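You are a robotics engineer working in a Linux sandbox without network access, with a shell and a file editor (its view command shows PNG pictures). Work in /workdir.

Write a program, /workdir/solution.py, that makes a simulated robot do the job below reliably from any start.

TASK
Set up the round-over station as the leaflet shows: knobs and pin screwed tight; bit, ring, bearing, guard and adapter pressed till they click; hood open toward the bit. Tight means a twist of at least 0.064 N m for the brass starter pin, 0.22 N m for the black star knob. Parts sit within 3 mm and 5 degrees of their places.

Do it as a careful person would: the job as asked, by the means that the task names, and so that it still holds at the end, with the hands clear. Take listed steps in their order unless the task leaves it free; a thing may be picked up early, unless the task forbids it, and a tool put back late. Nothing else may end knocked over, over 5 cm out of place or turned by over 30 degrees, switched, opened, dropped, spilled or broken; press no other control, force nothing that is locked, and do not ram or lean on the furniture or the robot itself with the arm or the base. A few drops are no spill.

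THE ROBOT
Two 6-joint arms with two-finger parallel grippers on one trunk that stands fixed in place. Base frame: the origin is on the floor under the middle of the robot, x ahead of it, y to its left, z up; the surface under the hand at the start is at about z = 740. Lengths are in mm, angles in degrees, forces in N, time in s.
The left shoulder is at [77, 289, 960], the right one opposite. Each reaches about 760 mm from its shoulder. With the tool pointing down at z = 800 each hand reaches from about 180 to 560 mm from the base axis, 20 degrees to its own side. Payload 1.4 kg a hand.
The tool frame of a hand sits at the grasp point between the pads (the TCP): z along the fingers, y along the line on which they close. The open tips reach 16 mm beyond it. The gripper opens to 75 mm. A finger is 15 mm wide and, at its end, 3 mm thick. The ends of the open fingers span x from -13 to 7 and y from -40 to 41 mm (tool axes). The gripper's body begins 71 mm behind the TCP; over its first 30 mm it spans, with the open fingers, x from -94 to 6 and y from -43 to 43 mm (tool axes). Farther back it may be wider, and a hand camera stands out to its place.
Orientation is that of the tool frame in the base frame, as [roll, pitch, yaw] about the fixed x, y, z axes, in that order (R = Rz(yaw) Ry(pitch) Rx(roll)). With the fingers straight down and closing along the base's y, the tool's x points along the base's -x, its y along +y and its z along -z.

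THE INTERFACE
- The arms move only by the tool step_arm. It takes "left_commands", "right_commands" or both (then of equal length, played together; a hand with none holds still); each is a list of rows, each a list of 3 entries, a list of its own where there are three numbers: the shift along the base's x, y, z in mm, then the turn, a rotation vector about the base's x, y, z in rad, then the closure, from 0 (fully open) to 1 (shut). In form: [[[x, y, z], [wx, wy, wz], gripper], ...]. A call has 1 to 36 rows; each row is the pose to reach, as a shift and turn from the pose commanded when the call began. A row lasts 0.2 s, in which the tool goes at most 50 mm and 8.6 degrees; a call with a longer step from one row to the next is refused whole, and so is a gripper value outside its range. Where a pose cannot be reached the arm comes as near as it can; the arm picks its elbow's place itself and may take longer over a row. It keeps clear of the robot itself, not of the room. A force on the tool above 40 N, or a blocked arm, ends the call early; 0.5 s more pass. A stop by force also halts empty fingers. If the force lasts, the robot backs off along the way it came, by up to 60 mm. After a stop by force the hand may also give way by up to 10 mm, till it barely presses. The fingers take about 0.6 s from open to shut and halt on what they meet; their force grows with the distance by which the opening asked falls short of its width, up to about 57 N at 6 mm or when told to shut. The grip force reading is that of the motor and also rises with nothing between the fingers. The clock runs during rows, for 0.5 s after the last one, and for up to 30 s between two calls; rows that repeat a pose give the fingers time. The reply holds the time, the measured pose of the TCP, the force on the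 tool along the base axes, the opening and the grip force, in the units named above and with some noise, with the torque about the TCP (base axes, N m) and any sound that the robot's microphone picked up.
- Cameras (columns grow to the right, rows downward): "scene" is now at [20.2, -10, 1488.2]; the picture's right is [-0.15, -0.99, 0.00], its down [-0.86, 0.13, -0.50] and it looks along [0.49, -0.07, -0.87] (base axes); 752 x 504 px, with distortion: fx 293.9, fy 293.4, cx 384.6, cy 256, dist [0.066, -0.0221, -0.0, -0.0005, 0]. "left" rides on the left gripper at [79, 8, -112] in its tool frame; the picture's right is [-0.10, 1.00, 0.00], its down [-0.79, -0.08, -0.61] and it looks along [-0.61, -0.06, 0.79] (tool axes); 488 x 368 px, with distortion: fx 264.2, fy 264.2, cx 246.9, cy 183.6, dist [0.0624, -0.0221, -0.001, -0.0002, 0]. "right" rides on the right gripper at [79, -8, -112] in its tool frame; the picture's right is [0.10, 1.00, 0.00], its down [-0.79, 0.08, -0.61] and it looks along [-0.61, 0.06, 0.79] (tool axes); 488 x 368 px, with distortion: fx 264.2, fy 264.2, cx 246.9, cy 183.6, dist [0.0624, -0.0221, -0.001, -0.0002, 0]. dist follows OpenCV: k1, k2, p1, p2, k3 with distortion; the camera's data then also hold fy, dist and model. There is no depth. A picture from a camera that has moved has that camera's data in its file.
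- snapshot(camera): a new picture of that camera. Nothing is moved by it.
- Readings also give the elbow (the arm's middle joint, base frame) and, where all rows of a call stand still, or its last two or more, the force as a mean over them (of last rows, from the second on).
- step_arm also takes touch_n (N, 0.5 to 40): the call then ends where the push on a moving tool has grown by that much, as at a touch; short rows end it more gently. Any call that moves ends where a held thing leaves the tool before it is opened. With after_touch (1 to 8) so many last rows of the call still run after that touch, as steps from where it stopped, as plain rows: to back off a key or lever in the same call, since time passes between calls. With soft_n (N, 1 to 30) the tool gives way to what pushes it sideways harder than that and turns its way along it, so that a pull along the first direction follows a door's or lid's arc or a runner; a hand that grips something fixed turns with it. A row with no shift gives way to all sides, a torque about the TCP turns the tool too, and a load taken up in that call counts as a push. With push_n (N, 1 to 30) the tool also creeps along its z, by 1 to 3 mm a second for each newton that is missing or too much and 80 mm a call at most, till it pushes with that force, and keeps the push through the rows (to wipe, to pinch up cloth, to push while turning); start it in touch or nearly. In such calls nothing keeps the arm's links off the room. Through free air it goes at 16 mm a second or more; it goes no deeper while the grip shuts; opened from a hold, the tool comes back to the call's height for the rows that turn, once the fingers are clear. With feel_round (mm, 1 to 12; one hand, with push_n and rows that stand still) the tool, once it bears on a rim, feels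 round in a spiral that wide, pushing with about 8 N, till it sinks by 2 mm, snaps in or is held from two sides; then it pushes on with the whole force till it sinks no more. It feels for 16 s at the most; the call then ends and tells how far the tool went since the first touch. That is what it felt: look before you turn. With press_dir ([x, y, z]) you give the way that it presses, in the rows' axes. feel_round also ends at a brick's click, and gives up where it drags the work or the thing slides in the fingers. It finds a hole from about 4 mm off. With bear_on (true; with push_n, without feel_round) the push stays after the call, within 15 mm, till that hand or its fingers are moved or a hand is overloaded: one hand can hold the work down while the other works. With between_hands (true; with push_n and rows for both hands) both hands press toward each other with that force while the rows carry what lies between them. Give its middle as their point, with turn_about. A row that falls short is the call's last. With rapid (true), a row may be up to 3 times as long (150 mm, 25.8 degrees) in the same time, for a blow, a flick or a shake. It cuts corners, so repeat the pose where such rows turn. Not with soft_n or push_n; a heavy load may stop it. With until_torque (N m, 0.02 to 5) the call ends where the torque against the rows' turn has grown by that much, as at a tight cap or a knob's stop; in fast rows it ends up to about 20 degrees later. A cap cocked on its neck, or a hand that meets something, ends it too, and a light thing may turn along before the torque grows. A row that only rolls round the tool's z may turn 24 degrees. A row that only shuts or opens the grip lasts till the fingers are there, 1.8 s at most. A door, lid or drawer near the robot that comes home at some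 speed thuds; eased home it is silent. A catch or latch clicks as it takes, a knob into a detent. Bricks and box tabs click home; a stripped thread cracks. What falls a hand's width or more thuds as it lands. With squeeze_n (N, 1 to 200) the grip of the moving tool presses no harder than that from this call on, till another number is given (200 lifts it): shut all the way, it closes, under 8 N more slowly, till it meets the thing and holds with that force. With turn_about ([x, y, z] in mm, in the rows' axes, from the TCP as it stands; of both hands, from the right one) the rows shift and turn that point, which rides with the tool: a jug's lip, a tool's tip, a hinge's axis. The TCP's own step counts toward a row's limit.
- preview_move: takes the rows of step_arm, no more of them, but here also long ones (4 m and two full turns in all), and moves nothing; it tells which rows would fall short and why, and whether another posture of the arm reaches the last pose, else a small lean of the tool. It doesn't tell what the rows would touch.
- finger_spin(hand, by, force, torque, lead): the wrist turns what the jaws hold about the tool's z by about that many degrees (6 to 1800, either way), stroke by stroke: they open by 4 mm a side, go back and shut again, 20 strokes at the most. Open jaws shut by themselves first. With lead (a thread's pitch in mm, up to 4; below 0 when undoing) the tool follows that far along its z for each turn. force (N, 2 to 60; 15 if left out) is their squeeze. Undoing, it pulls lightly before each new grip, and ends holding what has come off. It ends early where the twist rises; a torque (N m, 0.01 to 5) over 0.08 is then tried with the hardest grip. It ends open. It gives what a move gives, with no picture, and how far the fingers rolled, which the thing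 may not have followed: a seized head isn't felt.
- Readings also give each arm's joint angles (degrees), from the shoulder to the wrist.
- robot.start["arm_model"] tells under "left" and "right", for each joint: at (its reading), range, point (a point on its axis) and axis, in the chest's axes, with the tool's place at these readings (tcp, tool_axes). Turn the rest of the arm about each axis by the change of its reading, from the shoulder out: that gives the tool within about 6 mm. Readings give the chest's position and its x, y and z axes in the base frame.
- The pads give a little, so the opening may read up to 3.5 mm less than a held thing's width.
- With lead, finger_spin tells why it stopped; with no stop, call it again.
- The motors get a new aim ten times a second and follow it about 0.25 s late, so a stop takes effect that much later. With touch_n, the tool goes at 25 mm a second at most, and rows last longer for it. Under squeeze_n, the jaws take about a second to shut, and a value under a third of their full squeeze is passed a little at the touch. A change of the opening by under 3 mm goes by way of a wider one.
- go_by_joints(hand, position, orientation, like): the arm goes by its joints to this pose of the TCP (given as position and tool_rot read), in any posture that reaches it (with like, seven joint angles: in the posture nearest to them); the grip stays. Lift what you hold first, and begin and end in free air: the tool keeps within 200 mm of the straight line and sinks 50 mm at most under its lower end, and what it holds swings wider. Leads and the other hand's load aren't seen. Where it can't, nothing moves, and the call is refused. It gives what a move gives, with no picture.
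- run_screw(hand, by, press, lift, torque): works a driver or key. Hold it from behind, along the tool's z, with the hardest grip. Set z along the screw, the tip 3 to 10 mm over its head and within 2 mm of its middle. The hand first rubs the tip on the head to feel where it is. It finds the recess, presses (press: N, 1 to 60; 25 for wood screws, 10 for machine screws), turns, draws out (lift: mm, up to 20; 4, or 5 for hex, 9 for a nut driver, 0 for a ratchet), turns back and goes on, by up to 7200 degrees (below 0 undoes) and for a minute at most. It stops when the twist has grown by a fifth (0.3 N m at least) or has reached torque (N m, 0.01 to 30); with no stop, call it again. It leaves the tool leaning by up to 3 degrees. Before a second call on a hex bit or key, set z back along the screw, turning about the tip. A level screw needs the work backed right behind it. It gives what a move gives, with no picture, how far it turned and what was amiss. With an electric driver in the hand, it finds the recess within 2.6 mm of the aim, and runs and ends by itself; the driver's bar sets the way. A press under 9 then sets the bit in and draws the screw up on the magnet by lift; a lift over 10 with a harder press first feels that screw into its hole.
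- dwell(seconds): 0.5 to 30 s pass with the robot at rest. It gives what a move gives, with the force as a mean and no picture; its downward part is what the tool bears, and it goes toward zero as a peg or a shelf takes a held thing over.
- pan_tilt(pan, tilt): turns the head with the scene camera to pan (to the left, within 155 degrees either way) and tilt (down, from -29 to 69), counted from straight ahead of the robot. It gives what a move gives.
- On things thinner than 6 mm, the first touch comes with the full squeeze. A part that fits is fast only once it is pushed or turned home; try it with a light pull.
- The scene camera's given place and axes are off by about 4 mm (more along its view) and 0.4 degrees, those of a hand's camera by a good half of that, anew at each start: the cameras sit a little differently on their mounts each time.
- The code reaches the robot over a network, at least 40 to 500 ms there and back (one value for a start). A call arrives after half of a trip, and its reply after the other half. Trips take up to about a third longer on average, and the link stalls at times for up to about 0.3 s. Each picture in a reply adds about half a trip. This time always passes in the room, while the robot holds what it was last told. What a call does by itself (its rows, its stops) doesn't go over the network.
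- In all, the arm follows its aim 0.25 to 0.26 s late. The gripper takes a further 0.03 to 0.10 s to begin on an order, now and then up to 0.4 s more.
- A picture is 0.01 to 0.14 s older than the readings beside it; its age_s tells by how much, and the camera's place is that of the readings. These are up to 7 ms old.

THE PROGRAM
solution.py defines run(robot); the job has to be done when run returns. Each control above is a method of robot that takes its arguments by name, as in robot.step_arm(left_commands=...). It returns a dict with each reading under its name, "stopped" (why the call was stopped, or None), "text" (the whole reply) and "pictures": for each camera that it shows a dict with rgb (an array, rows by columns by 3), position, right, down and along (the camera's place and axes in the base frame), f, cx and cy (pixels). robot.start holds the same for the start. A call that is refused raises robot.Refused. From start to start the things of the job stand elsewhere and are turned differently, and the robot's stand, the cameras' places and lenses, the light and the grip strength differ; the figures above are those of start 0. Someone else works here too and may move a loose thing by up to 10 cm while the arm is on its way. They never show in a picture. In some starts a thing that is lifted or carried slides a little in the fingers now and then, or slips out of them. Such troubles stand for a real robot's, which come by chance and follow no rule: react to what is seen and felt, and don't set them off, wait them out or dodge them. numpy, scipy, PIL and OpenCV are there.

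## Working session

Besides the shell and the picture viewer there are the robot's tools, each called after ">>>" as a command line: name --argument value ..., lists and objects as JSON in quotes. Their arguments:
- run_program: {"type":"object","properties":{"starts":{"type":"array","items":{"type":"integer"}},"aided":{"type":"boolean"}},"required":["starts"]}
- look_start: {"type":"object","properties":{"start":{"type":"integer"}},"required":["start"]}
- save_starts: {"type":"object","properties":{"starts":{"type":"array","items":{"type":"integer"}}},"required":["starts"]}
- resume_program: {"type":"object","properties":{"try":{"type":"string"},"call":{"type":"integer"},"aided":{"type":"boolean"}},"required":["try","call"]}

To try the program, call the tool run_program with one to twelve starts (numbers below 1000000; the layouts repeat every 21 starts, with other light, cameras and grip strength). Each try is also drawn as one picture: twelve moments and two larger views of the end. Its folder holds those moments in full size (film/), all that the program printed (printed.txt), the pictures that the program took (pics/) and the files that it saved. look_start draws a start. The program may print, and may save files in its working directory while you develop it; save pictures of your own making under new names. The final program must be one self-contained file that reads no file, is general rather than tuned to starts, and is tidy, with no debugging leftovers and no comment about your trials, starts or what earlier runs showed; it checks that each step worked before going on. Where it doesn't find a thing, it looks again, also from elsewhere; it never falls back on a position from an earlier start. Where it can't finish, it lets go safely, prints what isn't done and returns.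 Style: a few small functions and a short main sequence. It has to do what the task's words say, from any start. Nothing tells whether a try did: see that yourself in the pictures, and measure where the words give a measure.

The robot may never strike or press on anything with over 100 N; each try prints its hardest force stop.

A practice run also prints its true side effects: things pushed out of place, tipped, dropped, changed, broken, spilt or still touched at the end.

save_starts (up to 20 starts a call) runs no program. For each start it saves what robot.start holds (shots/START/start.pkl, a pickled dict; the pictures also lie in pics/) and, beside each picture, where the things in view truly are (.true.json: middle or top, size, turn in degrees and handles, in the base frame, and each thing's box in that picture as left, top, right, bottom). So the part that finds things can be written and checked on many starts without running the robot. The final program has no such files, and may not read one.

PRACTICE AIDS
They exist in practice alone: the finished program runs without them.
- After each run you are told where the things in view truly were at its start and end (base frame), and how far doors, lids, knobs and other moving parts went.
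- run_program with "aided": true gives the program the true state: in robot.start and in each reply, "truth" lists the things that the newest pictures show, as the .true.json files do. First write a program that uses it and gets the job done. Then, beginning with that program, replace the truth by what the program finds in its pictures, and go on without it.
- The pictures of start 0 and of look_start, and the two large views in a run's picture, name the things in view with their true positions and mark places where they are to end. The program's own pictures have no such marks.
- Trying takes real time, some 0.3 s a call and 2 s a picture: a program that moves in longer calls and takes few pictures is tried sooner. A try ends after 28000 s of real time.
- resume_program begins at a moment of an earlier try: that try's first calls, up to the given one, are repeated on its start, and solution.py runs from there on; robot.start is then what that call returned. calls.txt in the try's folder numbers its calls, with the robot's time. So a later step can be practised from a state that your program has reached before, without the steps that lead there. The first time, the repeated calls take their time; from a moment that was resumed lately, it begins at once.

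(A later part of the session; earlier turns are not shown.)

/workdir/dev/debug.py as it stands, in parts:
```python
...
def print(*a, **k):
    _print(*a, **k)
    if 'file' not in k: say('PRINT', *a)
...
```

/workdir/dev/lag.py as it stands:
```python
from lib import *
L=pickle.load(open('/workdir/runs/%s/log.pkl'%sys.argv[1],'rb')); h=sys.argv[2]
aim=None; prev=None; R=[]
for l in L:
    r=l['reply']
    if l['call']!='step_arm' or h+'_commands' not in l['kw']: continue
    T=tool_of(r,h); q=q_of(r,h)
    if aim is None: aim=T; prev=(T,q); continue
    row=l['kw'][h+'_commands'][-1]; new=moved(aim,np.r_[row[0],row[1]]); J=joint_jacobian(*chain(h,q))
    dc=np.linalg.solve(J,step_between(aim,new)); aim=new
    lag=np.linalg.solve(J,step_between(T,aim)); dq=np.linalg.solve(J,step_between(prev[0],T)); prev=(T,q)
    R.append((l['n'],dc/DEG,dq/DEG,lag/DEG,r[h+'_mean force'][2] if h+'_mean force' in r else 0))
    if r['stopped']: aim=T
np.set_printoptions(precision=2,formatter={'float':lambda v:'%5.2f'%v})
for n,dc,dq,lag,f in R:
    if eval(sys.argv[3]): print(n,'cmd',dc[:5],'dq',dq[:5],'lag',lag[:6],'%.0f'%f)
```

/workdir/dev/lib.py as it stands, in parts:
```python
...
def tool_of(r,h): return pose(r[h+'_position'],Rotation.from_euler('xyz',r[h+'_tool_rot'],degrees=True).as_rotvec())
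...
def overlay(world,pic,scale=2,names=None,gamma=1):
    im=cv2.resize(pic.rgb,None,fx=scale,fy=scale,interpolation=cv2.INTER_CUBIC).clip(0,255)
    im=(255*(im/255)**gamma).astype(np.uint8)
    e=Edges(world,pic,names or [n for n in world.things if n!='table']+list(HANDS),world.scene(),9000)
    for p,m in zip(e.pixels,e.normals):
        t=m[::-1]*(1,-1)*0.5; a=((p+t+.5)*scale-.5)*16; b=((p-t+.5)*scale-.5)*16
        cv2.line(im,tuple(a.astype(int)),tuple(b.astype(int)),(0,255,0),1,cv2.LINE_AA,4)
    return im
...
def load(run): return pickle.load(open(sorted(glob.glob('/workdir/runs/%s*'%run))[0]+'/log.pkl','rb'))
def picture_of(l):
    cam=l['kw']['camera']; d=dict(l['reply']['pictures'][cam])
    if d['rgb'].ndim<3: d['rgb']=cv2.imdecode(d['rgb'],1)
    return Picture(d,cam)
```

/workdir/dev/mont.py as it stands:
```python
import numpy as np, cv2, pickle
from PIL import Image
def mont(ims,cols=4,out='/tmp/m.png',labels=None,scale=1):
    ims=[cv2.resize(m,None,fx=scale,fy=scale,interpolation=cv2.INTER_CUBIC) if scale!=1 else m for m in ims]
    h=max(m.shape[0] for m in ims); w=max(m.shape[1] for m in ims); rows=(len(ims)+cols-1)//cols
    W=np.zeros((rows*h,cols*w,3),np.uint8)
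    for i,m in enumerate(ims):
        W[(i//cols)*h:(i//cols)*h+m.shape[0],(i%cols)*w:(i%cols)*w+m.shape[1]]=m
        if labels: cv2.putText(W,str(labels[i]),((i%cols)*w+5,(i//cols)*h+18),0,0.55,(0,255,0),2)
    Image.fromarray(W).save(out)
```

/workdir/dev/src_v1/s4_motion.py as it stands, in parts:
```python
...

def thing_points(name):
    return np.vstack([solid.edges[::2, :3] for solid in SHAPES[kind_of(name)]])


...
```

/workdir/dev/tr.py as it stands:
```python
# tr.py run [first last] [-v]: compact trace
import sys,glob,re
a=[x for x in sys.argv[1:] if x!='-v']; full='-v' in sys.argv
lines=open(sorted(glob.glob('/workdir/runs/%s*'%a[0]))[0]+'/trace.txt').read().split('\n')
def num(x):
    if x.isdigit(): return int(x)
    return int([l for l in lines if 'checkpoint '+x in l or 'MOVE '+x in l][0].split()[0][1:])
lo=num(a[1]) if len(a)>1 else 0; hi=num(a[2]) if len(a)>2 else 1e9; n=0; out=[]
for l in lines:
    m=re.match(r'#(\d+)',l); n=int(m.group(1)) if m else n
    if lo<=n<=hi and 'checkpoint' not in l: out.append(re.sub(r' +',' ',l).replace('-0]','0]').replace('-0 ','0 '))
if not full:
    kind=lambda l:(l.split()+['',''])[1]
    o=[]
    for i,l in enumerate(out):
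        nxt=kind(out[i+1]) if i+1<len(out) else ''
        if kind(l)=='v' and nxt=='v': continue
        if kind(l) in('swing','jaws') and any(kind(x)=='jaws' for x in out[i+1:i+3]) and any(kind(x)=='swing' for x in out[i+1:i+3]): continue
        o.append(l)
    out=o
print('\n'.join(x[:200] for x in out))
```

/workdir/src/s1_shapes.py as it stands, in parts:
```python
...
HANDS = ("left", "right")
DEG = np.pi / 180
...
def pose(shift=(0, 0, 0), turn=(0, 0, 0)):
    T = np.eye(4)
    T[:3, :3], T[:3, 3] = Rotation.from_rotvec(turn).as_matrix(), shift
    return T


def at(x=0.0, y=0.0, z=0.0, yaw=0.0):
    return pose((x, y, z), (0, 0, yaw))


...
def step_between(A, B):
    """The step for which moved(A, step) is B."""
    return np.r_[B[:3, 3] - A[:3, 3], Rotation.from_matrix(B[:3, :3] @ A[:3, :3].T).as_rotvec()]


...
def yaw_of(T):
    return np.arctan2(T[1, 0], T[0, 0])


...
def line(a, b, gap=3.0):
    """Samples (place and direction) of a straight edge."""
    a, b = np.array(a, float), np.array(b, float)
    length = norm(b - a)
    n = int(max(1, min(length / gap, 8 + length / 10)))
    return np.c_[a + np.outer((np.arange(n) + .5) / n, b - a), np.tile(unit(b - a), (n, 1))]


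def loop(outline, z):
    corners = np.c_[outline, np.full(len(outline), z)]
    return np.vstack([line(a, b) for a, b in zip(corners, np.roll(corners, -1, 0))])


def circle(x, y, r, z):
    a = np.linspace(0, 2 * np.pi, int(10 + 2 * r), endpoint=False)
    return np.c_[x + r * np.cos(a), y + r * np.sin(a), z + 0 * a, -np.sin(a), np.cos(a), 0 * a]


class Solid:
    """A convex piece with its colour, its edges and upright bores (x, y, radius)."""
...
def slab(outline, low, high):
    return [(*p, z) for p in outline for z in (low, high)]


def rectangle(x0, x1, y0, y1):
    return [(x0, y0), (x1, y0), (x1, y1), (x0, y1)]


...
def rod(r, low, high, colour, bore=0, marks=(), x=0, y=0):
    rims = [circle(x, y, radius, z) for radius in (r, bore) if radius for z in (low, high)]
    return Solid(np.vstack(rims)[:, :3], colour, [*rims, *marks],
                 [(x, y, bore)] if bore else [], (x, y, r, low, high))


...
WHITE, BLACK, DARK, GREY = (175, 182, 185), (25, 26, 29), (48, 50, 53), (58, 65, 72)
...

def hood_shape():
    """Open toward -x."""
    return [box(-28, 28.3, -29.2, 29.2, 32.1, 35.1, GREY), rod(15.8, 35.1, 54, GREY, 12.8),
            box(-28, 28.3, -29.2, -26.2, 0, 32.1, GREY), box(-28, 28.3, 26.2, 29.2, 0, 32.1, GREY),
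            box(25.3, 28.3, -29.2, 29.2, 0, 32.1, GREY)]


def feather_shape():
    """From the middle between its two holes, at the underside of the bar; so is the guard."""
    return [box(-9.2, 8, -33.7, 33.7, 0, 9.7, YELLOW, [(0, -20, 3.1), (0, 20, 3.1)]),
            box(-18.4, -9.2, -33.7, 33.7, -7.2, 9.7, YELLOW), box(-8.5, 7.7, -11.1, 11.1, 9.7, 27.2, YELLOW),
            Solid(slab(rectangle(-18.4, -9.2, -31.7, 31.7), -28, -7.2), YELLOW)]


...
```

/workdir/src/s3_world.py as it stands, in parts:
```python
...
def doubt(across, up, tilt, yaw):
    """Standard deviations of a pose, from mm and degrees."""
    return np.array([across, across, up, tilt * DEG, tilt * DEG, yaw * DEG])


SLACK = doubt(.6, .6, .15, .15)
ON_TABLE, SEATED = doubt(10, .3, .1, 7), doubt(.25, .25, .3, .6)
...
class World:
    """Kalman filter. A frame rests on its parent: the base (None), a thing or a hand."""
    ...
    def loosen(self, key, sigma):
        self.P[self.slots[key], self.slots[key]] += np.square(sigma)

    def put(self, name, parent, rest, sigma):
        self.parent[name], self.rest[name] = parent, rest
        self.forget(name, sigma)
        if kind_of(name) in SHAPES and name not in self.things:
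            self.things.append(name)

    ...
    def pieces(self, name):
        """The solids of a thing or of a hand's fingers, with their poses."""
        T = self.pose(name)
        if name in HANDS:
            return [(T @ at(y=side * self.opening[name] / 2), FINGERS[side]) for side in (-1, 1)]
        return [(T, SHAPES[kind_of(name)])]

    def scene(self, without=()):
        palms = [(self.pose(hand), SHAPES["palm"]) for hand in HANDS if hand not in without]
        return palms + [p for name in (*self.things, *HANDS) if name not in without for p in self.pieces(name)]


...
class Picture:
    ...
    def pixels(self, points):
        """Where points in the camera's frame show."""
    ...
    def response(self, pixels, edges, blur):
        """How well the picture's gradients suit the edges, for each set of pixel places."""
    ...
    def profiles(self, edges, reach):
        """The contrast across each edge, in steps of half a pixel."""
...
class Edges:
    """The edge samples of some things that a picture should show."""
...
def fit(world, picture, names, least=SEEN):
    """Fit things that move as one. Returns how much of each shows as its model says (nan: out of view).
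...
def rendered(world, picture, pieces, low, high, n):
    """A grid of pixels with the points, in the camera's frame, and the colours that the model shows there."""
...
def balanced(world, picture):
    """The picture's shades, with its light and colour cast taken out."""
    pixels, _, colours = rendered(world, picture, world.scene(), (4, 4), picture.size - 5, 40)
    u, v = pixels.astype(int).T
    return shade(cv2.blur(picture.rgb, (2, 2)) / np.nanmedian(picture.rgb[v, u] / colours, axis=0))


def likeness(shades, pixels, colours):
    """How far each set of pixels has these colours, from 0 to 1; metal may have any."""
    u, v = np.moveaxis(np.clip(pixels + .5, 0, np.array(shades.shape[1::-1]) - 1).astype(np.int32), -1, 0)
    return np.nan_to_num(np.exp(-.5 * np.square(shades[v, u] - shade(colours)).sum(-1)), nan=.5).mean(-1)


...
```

View /workdir/runs/017_start1/film.png

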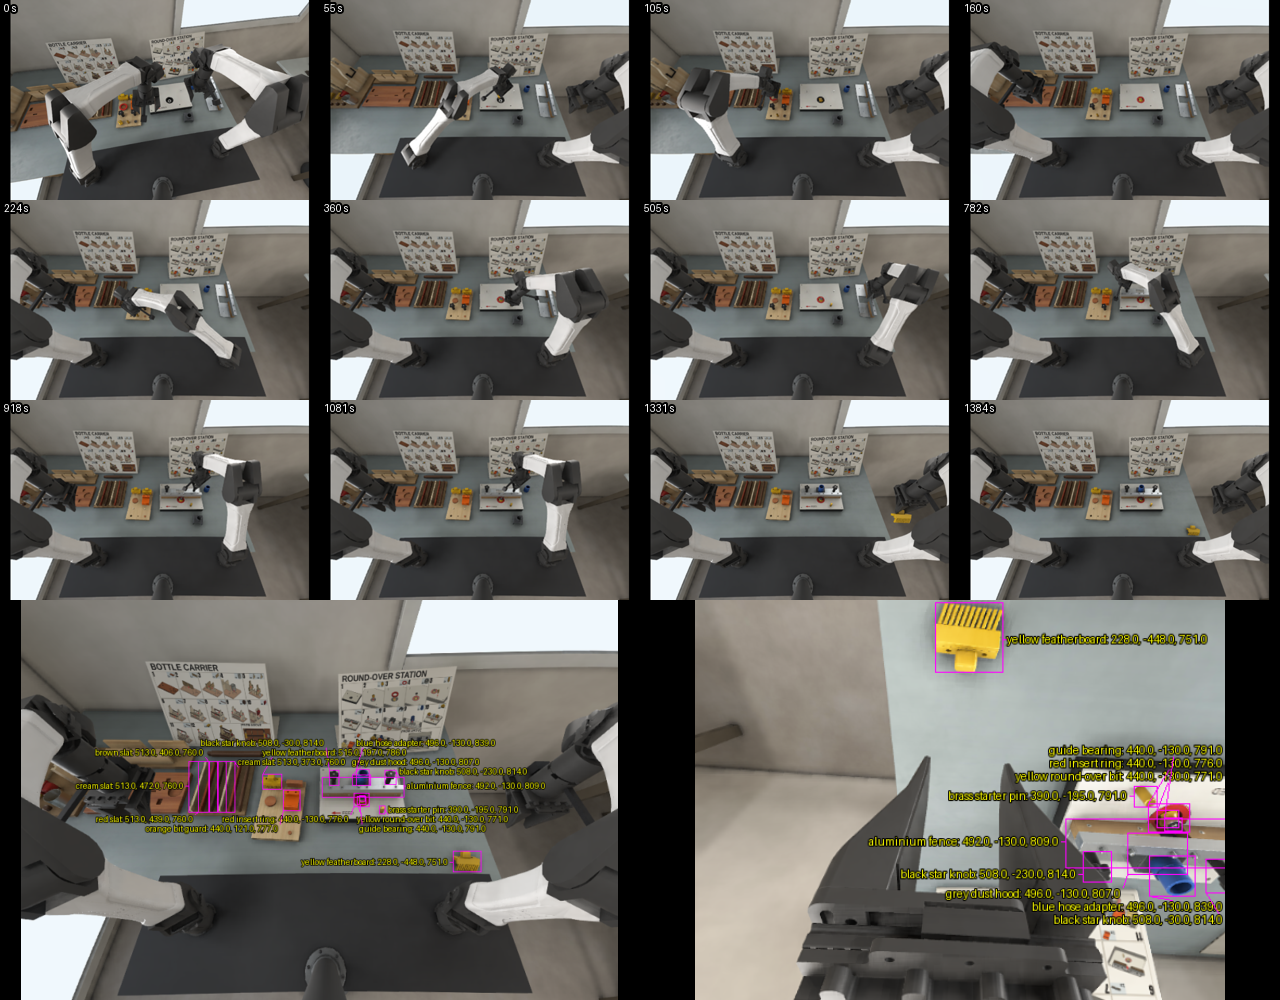

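```bash
cd /workdir/dev; python3 - <<'E'
from lib import *
ims=[]
for run,n,ov in (('017_start1',444,0),('017_start19',494,0),('017_start1',453,0),('017_start2',51,1),('017_start1',512,1),('017_start19',504,0)):
    l={l['n']:l for l in load(run)}[n]; pic=picture_of(l); w=World(); vars(w).update(l['world'])
    im=overlay(w,pic,2,gamma=.7) if ov else cv2.resize((255*(pic.rgb/255)**.7).astype(np.uint8),None,fx=2,fy=2,interpolation=cv2.INTER_CUBIC)
    ims.append(im[::-1,::-1][200:660,230:750].copy())
mont(ims,3)
E
```

```text
(no output)
```

View /tmp/m.png

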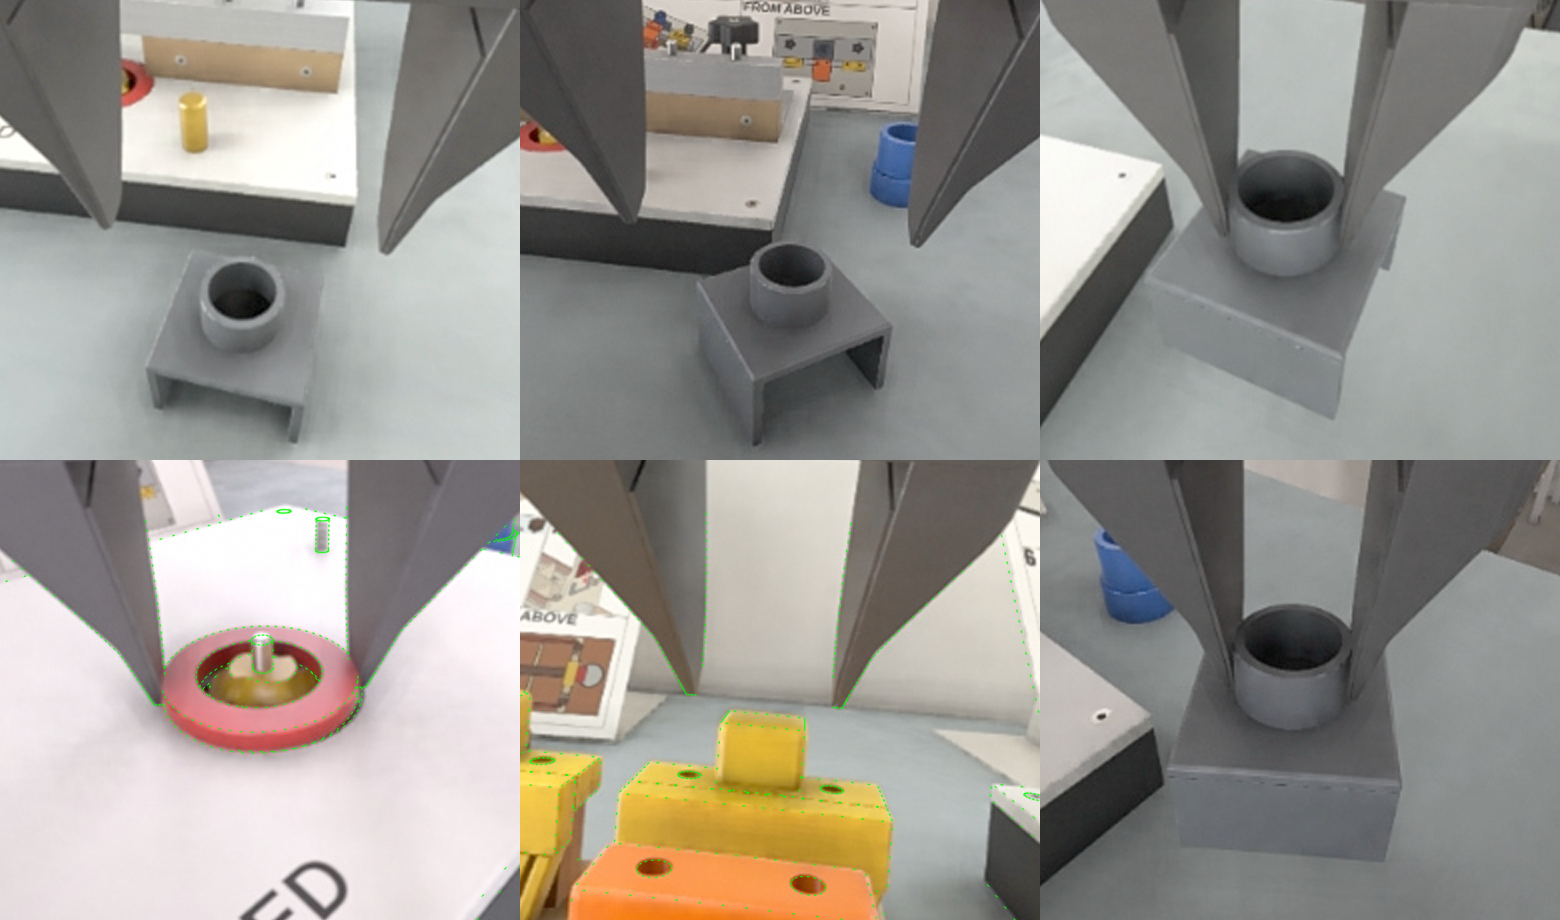

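```bash
cd /workdir/dev; python3 lag.py 017_start2 left '42<n<82' | sed 's/  */ /g'; python3 tr.py 017_start2 44 82 -v | grep ' v '| cut -c1-40 | paste - - - 
```

```text
44 cmd [ 0.12 1.59 1.91 -3.38 -0.01] dq [ 0.10 1.57 1.61 -3.28 0.05] lag [ 0.17 1.33 -1.93 1.05 0.38 1.45] 1
45 cmd [-0.02 0.16 0.13 -0.11 -0.04] dq [ 0.11 0.18 0.19 -0.37 0.11] lag [ 0.04 1.31 -2.02 1.32 0.22 1.22] 0
47 cmd [ 0.01 0.31 0.23 -0.32 -0.12] dq [-0.03 0.55 -0.34 0.19 -0.00] lag [ 0.08 1.09 -1.47 0.82 0.10 1.18] 1
48 cmd [-0.04 0.02 0.64 -0.65 -0.14] dq [-0.10 0.09 0.49 -0.28 -0.02] lag [ 0.14 1.02 -1.31 0.45 -0.02 1.10] 0
49 cmd [ 0.02 -0.18 0.04 -0.02 -0.13] dq [-0.05 0.02 0.05 -0.28 -0.10] lag [ 0.21 0.83 -1.33 0.72 -0.04 1.08] 0
50 cmd [ 0.05 0.07 0.55 -0.67 -0.06] dq [ 0.05 0.03 0.12 -0.16 -0.02] lag [ 0.20 0.87 -0.90 0.20 -0.09 1.08] 6
52 cmd [ 0.00 -0.17 -0.36 0.53 0.00] dq [ 0.04 -0.05 0.01 -0.06 0.03] lag [ 0.15 0.74 -1.26 0.79 -0.11 1.04] 2
53 cmd [ 0.00 -0.39 -0.85 1.24 -0.00] dq [-0.01 -0.52 0.25 0.05 -0.09] lag [ 0.16 0.87 -2.36 1.97 -0.02 1.06] -1
55 cmd [ 0.01 0.14 -0.42 0.31 -0.17] dq [ 0.06 0.18 -0.59 0.41 0.02] lag [ 0.12 0.84 -2.22 1.89 -0.21 1.01] -1
56 cmd [-0.09 0.16 0.35 -0.46 -0.20] dq [-0.17 -0.00 0.12 -0.05 -0.34] lag [ 0.20 1.01 -1.99 1.47 -0.08 0.97] -0
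57 cmd [ 0.01 0.19 0.31 -0.49 0.00] dq [ 0.02 0.08 0.02 0.10 -0.01] lag [ 0.19 1.11 -1.68 0.88 -0.07 0.88] 0
58 cmd [-0.00 0.18 0.37 -0.65 0.01] dq [ 0.02 0.47 -0.30 0.03 -0.01] lag [ 0.16 0.83 -1.05 0.21 -0.05 0.76] -0
59 cmd [-0.02 -0.03 0.60 -0.80 0.01] dq [ 0.11 -0.66 1.64 -1.58 0.06] lag [ 0.03 1.44 -2.04 0.97 -0.09 0.68] 6
61 cmd [ 0.01 0.62 -0.76 0.44 0.07] dq [-0.12 0.64 -1.03 -0.02 -0.17] lag [ 0.16 1.44 -1.84 1.47 0.16 0.72] 5
62 cmd [-0.01 0.17 0.05 0.54 0.20] dq [ 0.01 -0.21 0.52 -0.41 0.01] lag [ 0.14 1.81 -2.30 2.41 0.35 0.62] 3
63 cmd [-0.02 0.36 -0.43 0.92 0.19] dq [-0.09 0.43 -0.78 0.65 -0.02] lag [ 0.21 1.76 -1.99 2.70 0.57 0.51] 6
65 cmd [-0.00 -0.19 -0.37 0.56 -0.00] dq [ 0.01 0.11 -0.40 0.39 -0.00] lag [ 0.20 1.47 -1.98 2.87 0.57 0.49] 5
66 cmd [ 0.00 -0.39 -0.83 1.23 0.00] dq [ 0.10 -0.08 -0.28 0.77 0.02] lag [ 0.10 1.18 -2.55 3.33 0.54 0.57] 1
68 cmd [ 0.03 -0.04 0.54 -0.41 0.23] dq [-0.06 -0.43 1.00 -0.67 0.03] lag [ 0.19 1.52 -2.92 3.55 0.75 0.57] 3
69 cmd [-0.01 0.19 -0.00 -0.03 0.16] dq [ 0.02 0.36 -0.96 1.30 0.01] lag [ 0.15 1.42 -2.06 2.25 0.90 0.56] 1
70 cmd [-0.03 -0.01 0.57 -0.83 0.15] dq [-0.03 -0.27 0.71 -0.63 0.10] lag [ 0.15 1.64 -2.13 2.02 0.95 0.56] 8
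72 cmd [-0.00 -0.22 -0.46 0.68 0.00] dq [-0.02 0.11 -0.45 0.65 0.17] lag [ 0.17 1.33 -2.17 2.06 0.78 0.57] 0
73 cmd [ 0.00 -0.36 -0.90 1.26 0.00] dq [ 0.07 -0.05 -0.92 1.37 0.06] lag [ 0.09 1.05 -2.21 1.97 0.73 0.58] -0
75 cmd [ 0.03 0.05 0.11 -1.01 -0.07] dq [ 0.08 0.23 -0.83 0.32 0.16] lag [ 0.04 0.90 -1.32 0.67 0.49 0.55] 0
76 cmd [-0.08 -0.14 0.95 -1.22 -0.16] dq [-0.12 -0.08 1.26 -0.98 -0.03] lag [ 0.09 0.82 -1.60 0.41 0.36 0.51] -1
77 cmd [-0.01 0.09 0.73 -1.62 -0.21] dq [-0.12 0.08 0.38 -1.58 -0.07] lag [ 0.21 0.83 -1.24 0.36 0.22 0.40] 3
78 cmd [ 0.07 0.06 0.35 -0.28 -0.09] dq [ 0.12 -0.07 0.38 -0.81 0.05] lag [ 0.15 0.95 -1.27 0.89 0.09 0.34] 3
79 cmd [-0.01 0.08 0.05 0.50 -0.18] dq [ 0.03 -0.35 0.76 -0.61 -0.01] lag [ 0.12 1.37 -1.94 1.98 -0.08 0.33] 4
80 cmd [-0.00 0.10 0.18 -0.29 0.00] dq [ 0.06 -0.12 0.27 -0.15 0.08] lag [ 0.06 1.59 -2.04 1.85 -0.16 0.37] 6
#44 v [0.9 -0.6 17.3|-0.0 -0.4 -0.4] [0 	#45 v [0.3 -1.5 14.8|-0.1 -0.3 -0.0] [-1	#47 v [0.6 -0.5 11.1|0.1 -0.1 0.1] [0 0 
#48 v [0.0 1.2 7.9|0.3 0.1 0.2] [0 0 0]	#49 v [0.8 0.7 7.7|0.1 0.0 0.2] [0 0 0]	#50 v [0.4 0.3 6.9|0.1 0.0 0.1] [1 -1 6]
#55 v [-0.1 -0.6 10.3|0.1 -0.2 0.1] [0 1	#56 v [0.1 0.1 9.7|-0.1 0.0 0.1] [0 0 0]	#57 v [-0.7 0.4 8.7|0.1 0.2 0.1] [0 0 0]
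#58 v [-1.0 0.2 5.8|0.2 0.3 0.1] [-2 2 0	#59 v [-1.1 -0.9 5.0|-0.2 -0.1 0.0] [1 0	#61 v [2.0 -3.0 6.3|-0.7 -0.5 -0.0] [-1 
#62 v [1.9 -2.9 5.9|-0.8 -0.5 -0.0] [-3 	#63 v [2.2 -2.2 5.2|-0.6 -0.3 0.1] [-2 2	#68 v [-0.2 -1.4 5.5|-0.4 -0.0 -0.0] [2 
#69 v [-1.9 -0.2 5.8|0.1 0.5 -0.1] [-2 2	#70 v [-1.4 0.3 5.3|0.0 0.3 -0.1] [1 -1 	#75 v [-1.7 0.8 11.9|0.6 0.4 0.1] [-1 1 
#76 v [-2.3 2.8 6.9|0.7 0.5 0.2] [-1 1 -	#77 v [1.9 0.3 5.8|-0.1 -0.2 0.3] [-1 0 	#78 v [2.6 -1.7 5.4|-0.4 -0.6 0.2] [-1 1
#79 v [2.4 -1.8 5.4|-0.5 -0.8 0.1] [-2 1	#80 v [1.9 -1.8 5.2|-0.4 -0.8 0.0] [0 0 	
```

```bash
cd /workdir/dev; python3 - <<'E'
from lib import *
L=load('017_start2'); h='left'
print([k for k in L[50]['reply']], L[50]['reply']['text'][:300])
prev=None
for l in L[42:82]:
    r=l['reply']
    if l['call']=='snapshot':
        w=l['world']; T=w['read'][h]; print(l['n'],'snap moved',step_between(prev,T)*[1,1,1,57,57,57], 'dt?', r['pictures'][h].get('age_s'))
    else: prev=tool_of(r,h); print(l['n'],'t',r['time'],len(l['kw'][h+'_commands']),r[h+'_joint angles'],end=' | ')
E
```

```text
['stopped', 'text', 'taken', 'truth', 'pictures'] takenTraceback (most recent call last):
  File "<stdin>", line 8, in <module>
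  File "/workdir/src/s1_shapes.py", line 47, in step_between
    return np.r_[B[:3, 3] - A[:3, 3], Rotation.from_matrix(B[:3, :3] @ A[:3, :3].T).as_rotvec()]
                            ~^^^^^^^
TypeError: 'NoneType' object is not subscriptable
```

```bash
cd /workdir/dev; python3 - <<'E'
from lib import *
L=load('017_start2'); h='left'
prev=None
for l in L[41:82]:
    r=l['reply']
    if l['call']=='snapshot':
        w=l['world']; T=w['read'][h]; print(l['n'],'snap moved',step_between(prev,T)*[1,1,1,57,57,57])
    else: prev=tool_of(r,h); print(l['n'],r['time'],np.array(r[h+'_joint angles'])[[1,3,4]],end=' | ')
for run in ('017_start1','017_start19'):
    D=[]
    L=load(run)
    for a,l in zip(L,L[1:]):
        if l['call']=='snapshot' and a['call']=='step_arm' and l['kw']['camera']!='scene':
            h=l['kw']['camera']; D.append(step_between(tool_of(a['reply'],h),l['world']['read'][h])[:3])
    print(run,np.std(D,0),np.abs(D).max(0))
E
```

```text
42 99.6 [62.4 45.1 47.7] | 43 snap moved [ 0.2  1.2 -0.6  0.   0.   0. ]
44 102.0 [63.8 47.1 44.2] | 45 103.5 [64.1 47.1 44. ] | 46 snap moved [ 0.4  1.  -0.7  0.   0.   0. ]
47 105.5 [64.6 46.9 44.1] | 48 107.0 [64.6 47.6 43.7] | 49 108.4 [64.7 47.3 43.7] | 50 109.9 [64.7 47.6 43.5] | 51 snap moved [ 0.2  1.1 -0.5  0.   0.1  0. ]
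52 111.7 [64.6 47.6 43.4] | 53 113.3 [64.2 47.7 43.5] | 54 snap moved [ 0.4  0.9 -0.4  0.   0.  -0. ]
55 115.2 [64.2 47.4 43.8] | 56 116.6 [64.3 47.4 43.7] | 57 118.1 [64.3 47.6 43.7] | 58 119.5 [64.8 47.3 43.7] | 59 121.0 [64.1 49.  42.1] | 60 snap moved [ 0.6  1.1 -0.8 -0.  -0.  -0. ]
61 123.0 [64.8 47.9 42.2] | 62 124.7 [64.7 48.1 42. ] | 63 126.4 [65.  47.6 42.4] | 64 snap moved [ 0.5  1.1 -1.  -0.   0.  -0.1]
65 128.3 [65.1 47.1 42.8] | 66 130.0 [65.1 46.8 43.6] | 67 snap moved [ 0.6  1.  -0.2 -0.   0.  -0. ]
68 132.2 [64.6 47.9 43. ] | 69 133.6 [65.  46.8 44.3] | 70 135.1 [64.6 47.9 43.5] | 71 snap moved [ 0.5  1.2 -0.7 -0.1  0.  -0. ]
72 137.1 [64.7 47.4 44.1] | 73 138.7 [64.6 46.5 45.5] | 74 snap moved [ 0.2  0.9 -0.5 -0.  -0.  -0. ]
75 140.9 [64.9 45.7 45.8] | 76 142.3 [64.8 46.9 44.9] | 77 143.9 [64.9 47.3 43.2] | 78 145.4 [64.9 47.5 42.6] | 79 146.9 [64.4 48.6 41.8] | 80 148.3 [64.5 48.5 41.9] | 81 snap moved [ 0.6  1.  -0.6  0.   0.1 -0.1]
82 150.2 [64.4 48.4 41.9] | 017_start1 [0.6 0.5 0.3] [1.5 1.4 0.8]
017_start19 [0.5 0.6 0.4] [1.6 1.6 1.6]
```

```bash
cd /workdir/dev; python3 - <<'E'
from lib import *
np.set_printoptions(precision=2)
for run in ('017_start1','017_start19','017_start2'):
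  L=load(run)
  for hand in HANDS:
    A=[];B=[]
    for a,l in zip(L,L[1:]):
        if l['call']=='snapshot' and a['call']=='step_arm' and l['kw']['camera']==hand:
            T=tool_of(a['reply'],hand); d=step_between(T,l['world']['read'][hand]); A.append(np.c_[np.eye(3),T[:3,:3]]); B.append(d)
    if not A: continue
    B=np.array(B); A=np.vstack(A); y=B[:,:3].ravel(); o=[]
    for cols in (slice(0,3),slice(3,6),slice(0,6)):
        p=np.linalg.lstsq(A[:,cols],y,rcond=None)[0]; o.append('%s rms %.2f'%(p,np.std(y-A[:,cols]@p)))
    print(run,hand,len(B),*o,'rot',B[:,3:].std(0)/DEG)
E
```

```text
017_start1 left 15 [ 0.43  0.77 -0.25] rms 0.23 [0.29 0.85 0.08] rms 0.24 [ 1.14  0.14 -1.72  0.19 -0.05 -1.76] rms 0.19 rot [0.03 0.04 0.03]
017_start1 right 55 [-0.34  0.01  0.04] rms 0.45 [-0.17  0.5   0.  ] rms 0.31 [-0.51 -0.57 -0.01 -0.58  0.72  0.15] rms 0.17 rot [0.06 0.05 0.03]
017_start19 left 41 [ 0.03  0.32 -0.34] rms 0.44 [0.27 0.2  0.27] rms 0.45 [ 1.14  0.7  -0.5   0.83 -0.88 -0.32] rms 0.37 rot [0.08 0.07 0.03]
017_start19 right 39 [ 0.29 -0.27  0.22] rms 0.46 [-0.53  0.22 -0.2 ] rms 0.35 [-0.35 -1.06  0.24 -0.55  1.12  0.15] rms 0.17 rot [0.05 0.05 0.04]
017_start2 left 22 [ 0.48  0.97 -0.54] rms 0.24 [0.45 1.03 0.38] rms 0.27 [ 1.56  0.28 -4.3  -0.35 -0.11 -3.96] rms 0.15 rot [0.03 0.03 0.04]
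```

```bash
cd /workdir/dev; python3 - <<'E'
from lib import *
L=load('017_start1')
for l in L[512:520]:
    r=l['reply']
    if l['call']=='step_arm': print(l['n'],r['time'],r['right_opening'],r['right_finger_force'],len(l['kw'].get('right_commands',[])),l['kw'].get('right_commands',[[0]])[-1][-1],r['right_position'])
L=load('017_start12'); print(L[13]['reply']['text'][-500:]); print(len(L[13]['kw']['left_commands']),np.array([r[0] for r in L[13]['kw']['left_commands']])[:12])
print([t for t in L[-1]['reply']['truth'] if 'bit' in t['name']])
w=World(); l=L[-1]; vars(w).update(l['world']); pic=picture_of(l)
a=cv2.resize(pic.rgb[200:350,150:400].astype(np.uint8),None,fx=3,fy=3,interpolation=cv2.INTER_CUBIC)
l=load('017_start1')[518]; pic=picture_of(l)
b=cv2.resize(pic.rgb[200:350,502:752].astype(np.uint8),None,fx=3,fy=3,interpolation=cv2.INTER_CUBIC)
mont([a,b],2)
E
```

```text
513 1314.5 37.8 0.0 6 0.4933333333333333 [515.3, 108.6, 814.2]
514 1316.4 37.8 0.0 6 0.4933333333333333 [516.0, 109.0, 811.4]
515 1317.9 37.8 0.0 4 0.4933333333333333 [514.7, 108.6, 807.8]
516 1319.3 31.7 57.6 3 1.0 [515.8, 108.7, 806.9]
517 1327.5 31.7 57.8 36 1.0 [329.6, -430.8, 990.0]
518 1330.4 31.7 58.3 11 1.0 [247.3, -442.0, 1004.5]
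520 1343.2 37.9 0.0 36 0.4933333333333333 [529.1, 59.0, 888.0]
 [0.5, -0.3, -0.2]
right_wrist_torque: [0.01, 0.02, 0.05]
right_opening: 75.0
right_finger_force: 0.1
right_joint angles: [-30.9, 0.1, 0.0, 99.9, 80.1, 90.4, -30.4]
right_elbow: [79.2, -310.4, 1223.2]
left joints allow a turn about the tool's z of: [70.0, -170.0]
chest position: [0.1, 0.1, 960.1]
chest axes: [[1.0, -0.0001, 0.0], [0.0001, 1.0, 0.0], [0.0, 0.0, 1.0]]
head pan, tilt: [0.1, 60.1]
stopped in row 10 (left hand): the held thing left the tool; the commanded pose is now the measured one
36 [[  0.    0.    8.2]
 [  0.    0.   16.6]
 [  0.    0.   25.3]
 [  0.    0.   34.6]
 [  0.    0.   44.5]
 [  0.    0.   55.2]
 [  7.1  -8.1  57.2]
 [ 14.9 -17.9  58.5]
 [ 22.9 -28.9  59.8]
 [ 30.9 -41.   61. ]
 [ 38.8 -54.4  62.1]
 [ 46.4 -68.9  63. ]]
[{'name': 'yellow round-over bit', 'centre': [343.0, 400.0, 755.0], 'size': [32.0, 32.0, 50.0], 'yaw': -178.0, 'tilt': 67, 'foot_top_z': [727.0, 783.0]}, {'name': 'orange bit guard', 'centre': [539.0, 262.0, 777.0], 'size': [52.0, 63.0, 38.0], 'yaw': -93.0, 'tilt': 0, 'foot_top_z': [758.0, 796.0]}, {'name': 'drilled bit holder', 'centre': [518.0, 303.0, 763.0], 'size': [160.0, 240.0, 46.0], 'yaw': -93.0, 'tilt': 0, 'foot_top_z': [740.0, 786.0]}]
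```

View /tmp/m.png

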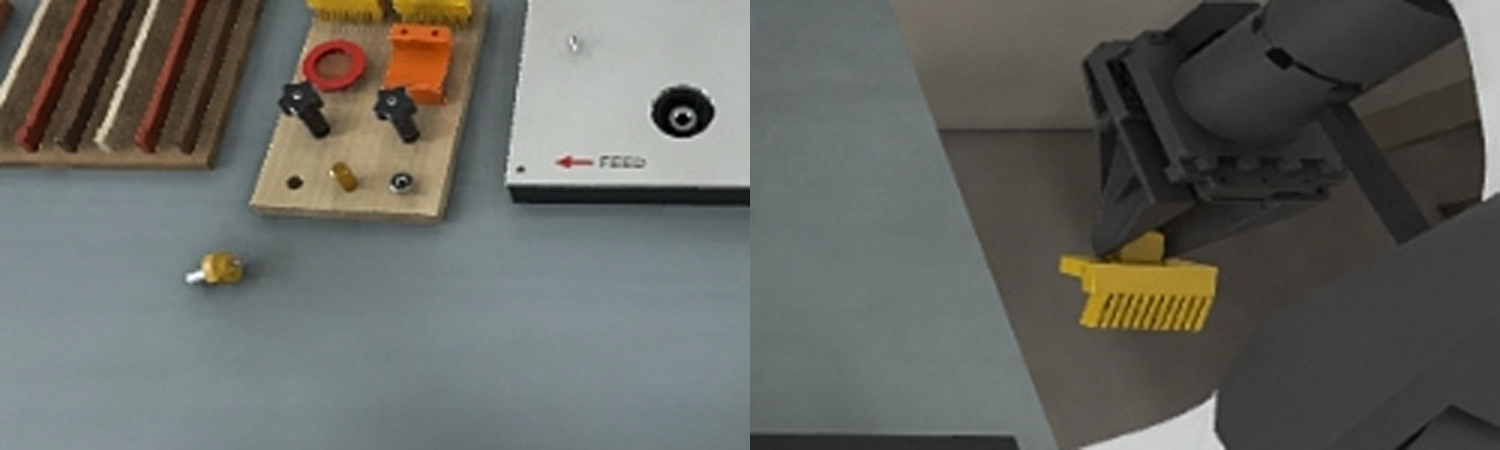

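```bash
cd /workdir; python3 - <<'E'
p='src/s1_shapes.py'; s=open(p).read()
a=s.index('def hood_shape'); b=s.index('def feather_shape')
s=s[:a]+'''def hood_shape():
    """Open toward -x."""
    outer, inner = rectangle(-28, 28.3, -29.2, 29.2), rectangle(-28, 25.3, -26.2, 26.2)
    foot = outer + inner[::-1]
    edges = [loop(outer, 35.1), loop(foot, 0), line((*inner[0], 32.1), (*inner[3], 32.1))]
    edges += [line((*p, 0), (*p, 35.1)) for p in outer] + [line((*p, 0), (*p, 32.1)) for p in inner[::3]]
    walls = rectangle(-28, 28.3, -29.2, -26.2), rectangle(-28, 28.3, 26.2, 29.2), rectangle(25.3, 28.3, -29.2, 29.2)
    return [Solid(slab(outer, 32.1, 35.1), GREY, edges), rod(15.8, 35.1, 54, GREY, 12.8),
            *[Solid(slab(wall, 0, 32.1), GREY) for wall in walls]]


'''+s[b:]
s=s.replace('''def thing_points(name):
    return np.vstack([solid.edges[::2, :3]''','''def thing_points(name):
    return np.vstack([solid.edges[::2, :3]''')
open(p,'w').write(s)
E
cd dev; cat > t2.py <<'E'
from lib import *
for run,n in (('017_start1',444),('017_start19',494)):
    l={l['n']:l for l in load(run)}[n]; pic=picture_of(l); w=World(); vars(w).update(l['world'])
    w.P=np.eye(len(w.x))*1e-8; w.loosen('right slack',SLACK); T0=w.pose('hood')
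    for k in range(4):
        x,P=w.x.copy(),w.P.copy()
        w.put('hood',None,at(z=-1000),ON_TABLE); shades,others=balanced(w,pic),w.scene(['hood'])
        w.put('hood',None,T0@at(yaw=k*np.pi/2),doubt(2,.3,.1,2)); sh=fit(w,pic,['hood'],0)['hood']
        e=Edges(w,pic,['hood'],w.scene()); pr,off=pic.profiles(e,3); c=pr[:,abs(off)<=1].max(1)
        _,pts,cols=rendered(w,pic,w.pieces('hood'),e.pixels.min(0),e.pixels.max(0),25)
        print(run,'yaw %d share %.2f n %d resp %.2f like %.2f'%(yaw_of(w.pose('hood'))/DEG,sh,len(c),pic.response(e.pixels[None],e,1)[0]/len(c),likeness(shades,pic.pixels(pts),cols)),'met-unmet',[int((c>t).sum()*2-len(c)) for t in (3,5,8,12)])
        w.x,w.P=x,P
E
python3 t2.py
```

```text
017_start1 yaw 175 share 0.75 n 209 resp 0.41 like 0.65 met-unmet [165, 163, 125, 103]
017_start1 yaw -92 share 0.71 n 209 resp 0.39 like 0.66 met-unmet [167, 155, 119, 91]
017_start1 yaw -4 share 0.76 n 235 resp 0.31 like 0.70 met-unmet [161, 157, 131, 101]
017_start1 yaw 86 share 0.74 n 209 resp 0.39 like 0.66 met-unmet [169, 153, 115, 85]
017_start19 yaw -55 share 0.60 n 243 resp 0.35 like 0.64 met-unmet [195, 171, 155, 111]
017_start19 yaw 34 share 0.76 n 247 resp 0.32 like 0.70 met-unmet [185, 157, 143, 121]
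017_start19 yaw 126 share 0.66 n 219 resp 0.34 like 0.66 met-unmet [179, 153, 127, 77]
017_start19 yaw -145 share 0.77 n 217 resp 0.36 like 0.66 met-unmet [183, 149, 129, 101]
```

```bash
cd /workdir/dev; python3 - <<'E'
s=open('t2.py').read()
s=s.replace("        w.x,w.P=x,P","""        k=e.steps.any(1); print('      outline',k.sum(),[round((c[k]>t).mean(),2) for t in (3,5,8,12)]); im=cv2.resize((255*(pic.rgb/255)**.7).astype(np.uint8),None,fx=3,fy=3,interpolation=cv2.INTER_CUBIC)
        for p,kk,cc in zip(e.pixels,k,c): cv2.circle(im,tuple((p*3+1).astype(int)),3 if kk else 1,(0,255,0) if cc>5 else (255,0,0),-1)
        m=(e.pixels.mean(0)*3).astype(int); ims.append(im[max(m[1]-200,0):max(m[1]-200,0)+400,m[0]-190:m[0]+190][::-1,::-1].copy())
        w.x,w.P=x,P""").replace("for run,n in","ims=[]\nfor run,n in")+"mont(ims,4)\n"
open('t2.py','w').write(s)
E
python3 t2.py | grep outline
```

```text
      outline 77 [np.float64(0.73), np.float64(0.73), np.float64(0.64), np.float64(0.58)]
      outline 77 [np.float64(0.74), np.float64(0.7), np.float64(0.57), np.float64(0.49)]
      outline 92 [np.float64(0.62), np.float64(0.62), np.float64(0.57), np.float64(0.5)]
      outline 77 [np.float64(0.74), np.float64(0.69), np.float64(0.56), np.float64(0.45)]
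      outline 103 [np.float64(0.79), np.float64(0.71), np.float64(0.69), np.float64(0.6)]
      outline 98 [np.float64(0.69), np.float64(0.64), np.float64(0.6), np.float64(0.55)]
      outline 86 [np.float64(0.79), np.float64(0.67), np.float64(0.62), np.float64(0.55)]
      outline 85 [np.float64(0.82), np.float64(0.66), np.float64(0.6), np.float64(0.56)]
```

View /tmp/m.png

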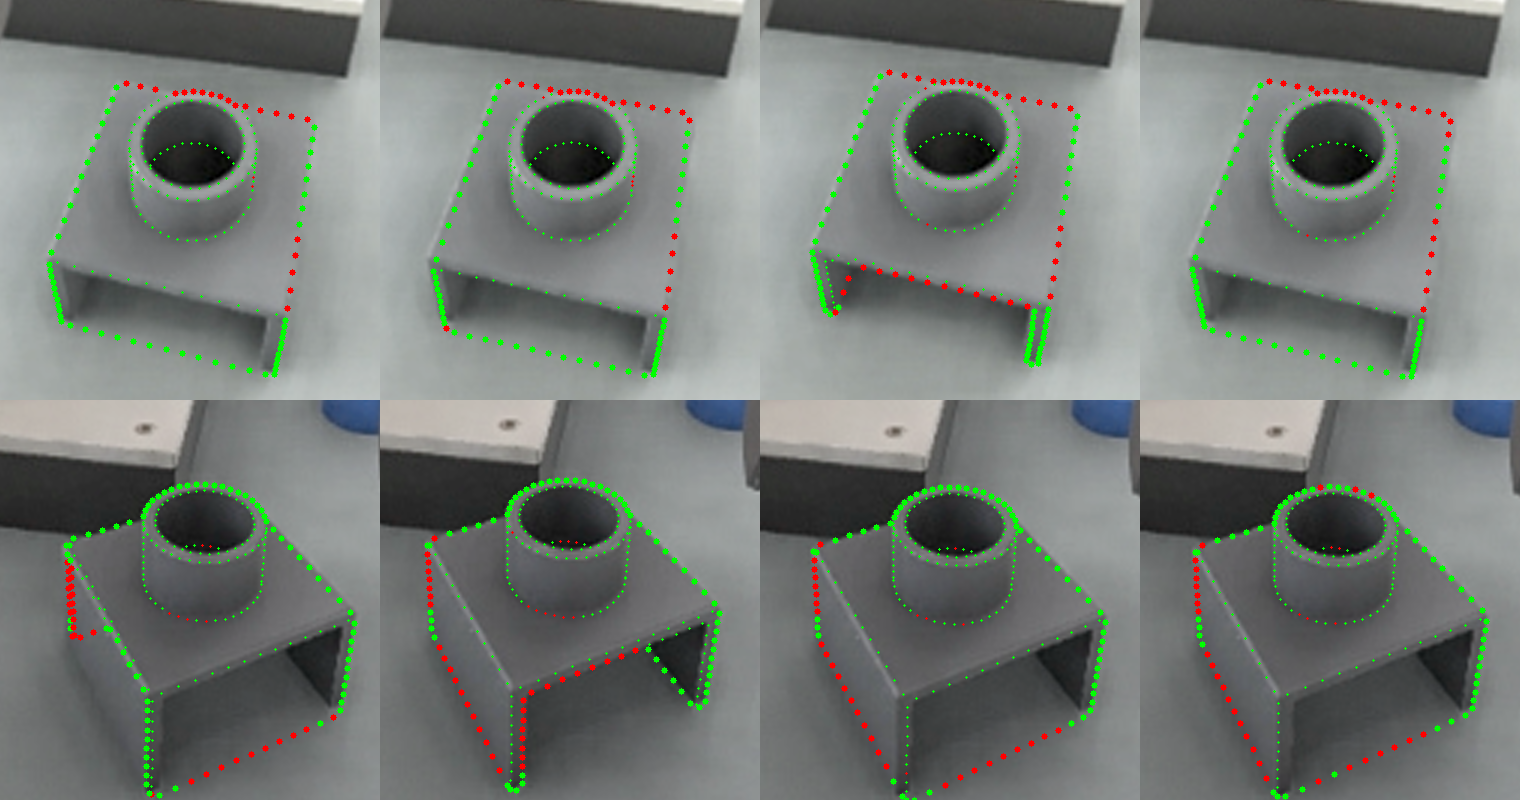

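```bash
cd /workdir/dev; python3 - <<'E'
s=open('t2.py').read()
s=s.replace("e=Edges(w,pic,['hood'],w.scene()); pr,off=pic.profiles(e,3); c=pr[:,abs(off)<=1].max(1)","e=Edges(w,pic,['hood'],w.scene()); e.steps*=0; pr,off=pic.profiles(e,4); c=pr[:,abs(off)<=1].max(1)-np.median(pr,1)")
s=s.replace("for t in (3,5,8,12)])\n        k=","for t in (2,3,5,8)])\n        k=").replace("print('      outline',k.sum(),[round((c[k]>t).mean(),2) for t in (3,5,8,12)]); ","").replace("3 if kk else 1","2").replace("cc>5","cc>3")
open('t2.py','w').write(s)
E
python3 t2.py
```

```text
017_start1 yaw 175 share 0.75 n 209 resp 0.36 like 0.65 met-unmet [173, 165, 135, 105]
017_start1 yaw -92 share 0.71 n 209 resp 0.34 like 0.66 met-unmet [173, 161, 129, 97]
017_start1 yaw -4 share 0.76 n 235 resp 0.34 like 0.70 met-unmet [217, 205, 175, 139]
017_start1 yaw 86 share 0.74 n 209 resp 0.34 like 0.66 met-unmet [163, 155, 121, 97]
017_start19 yaw -55 share 0.60 n 243 resp 0.27 like 0.64 met-unmet [175, 153, 141, 101]
017_start19 yaw 34 share 0.76 n 247 resp 0.29 like 0.70 met-unmet [197, 191, 175, 133]
017_start19 yaw 126 share 0.66 n 219 resp 0.27 like 0.66 met-unmet [157, 133, 125, 73]
017_start19 yaw -145 share 0.77 n 217 resp 0.29 like 0.66 met-unmet [155, 141, 133, 89]
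```

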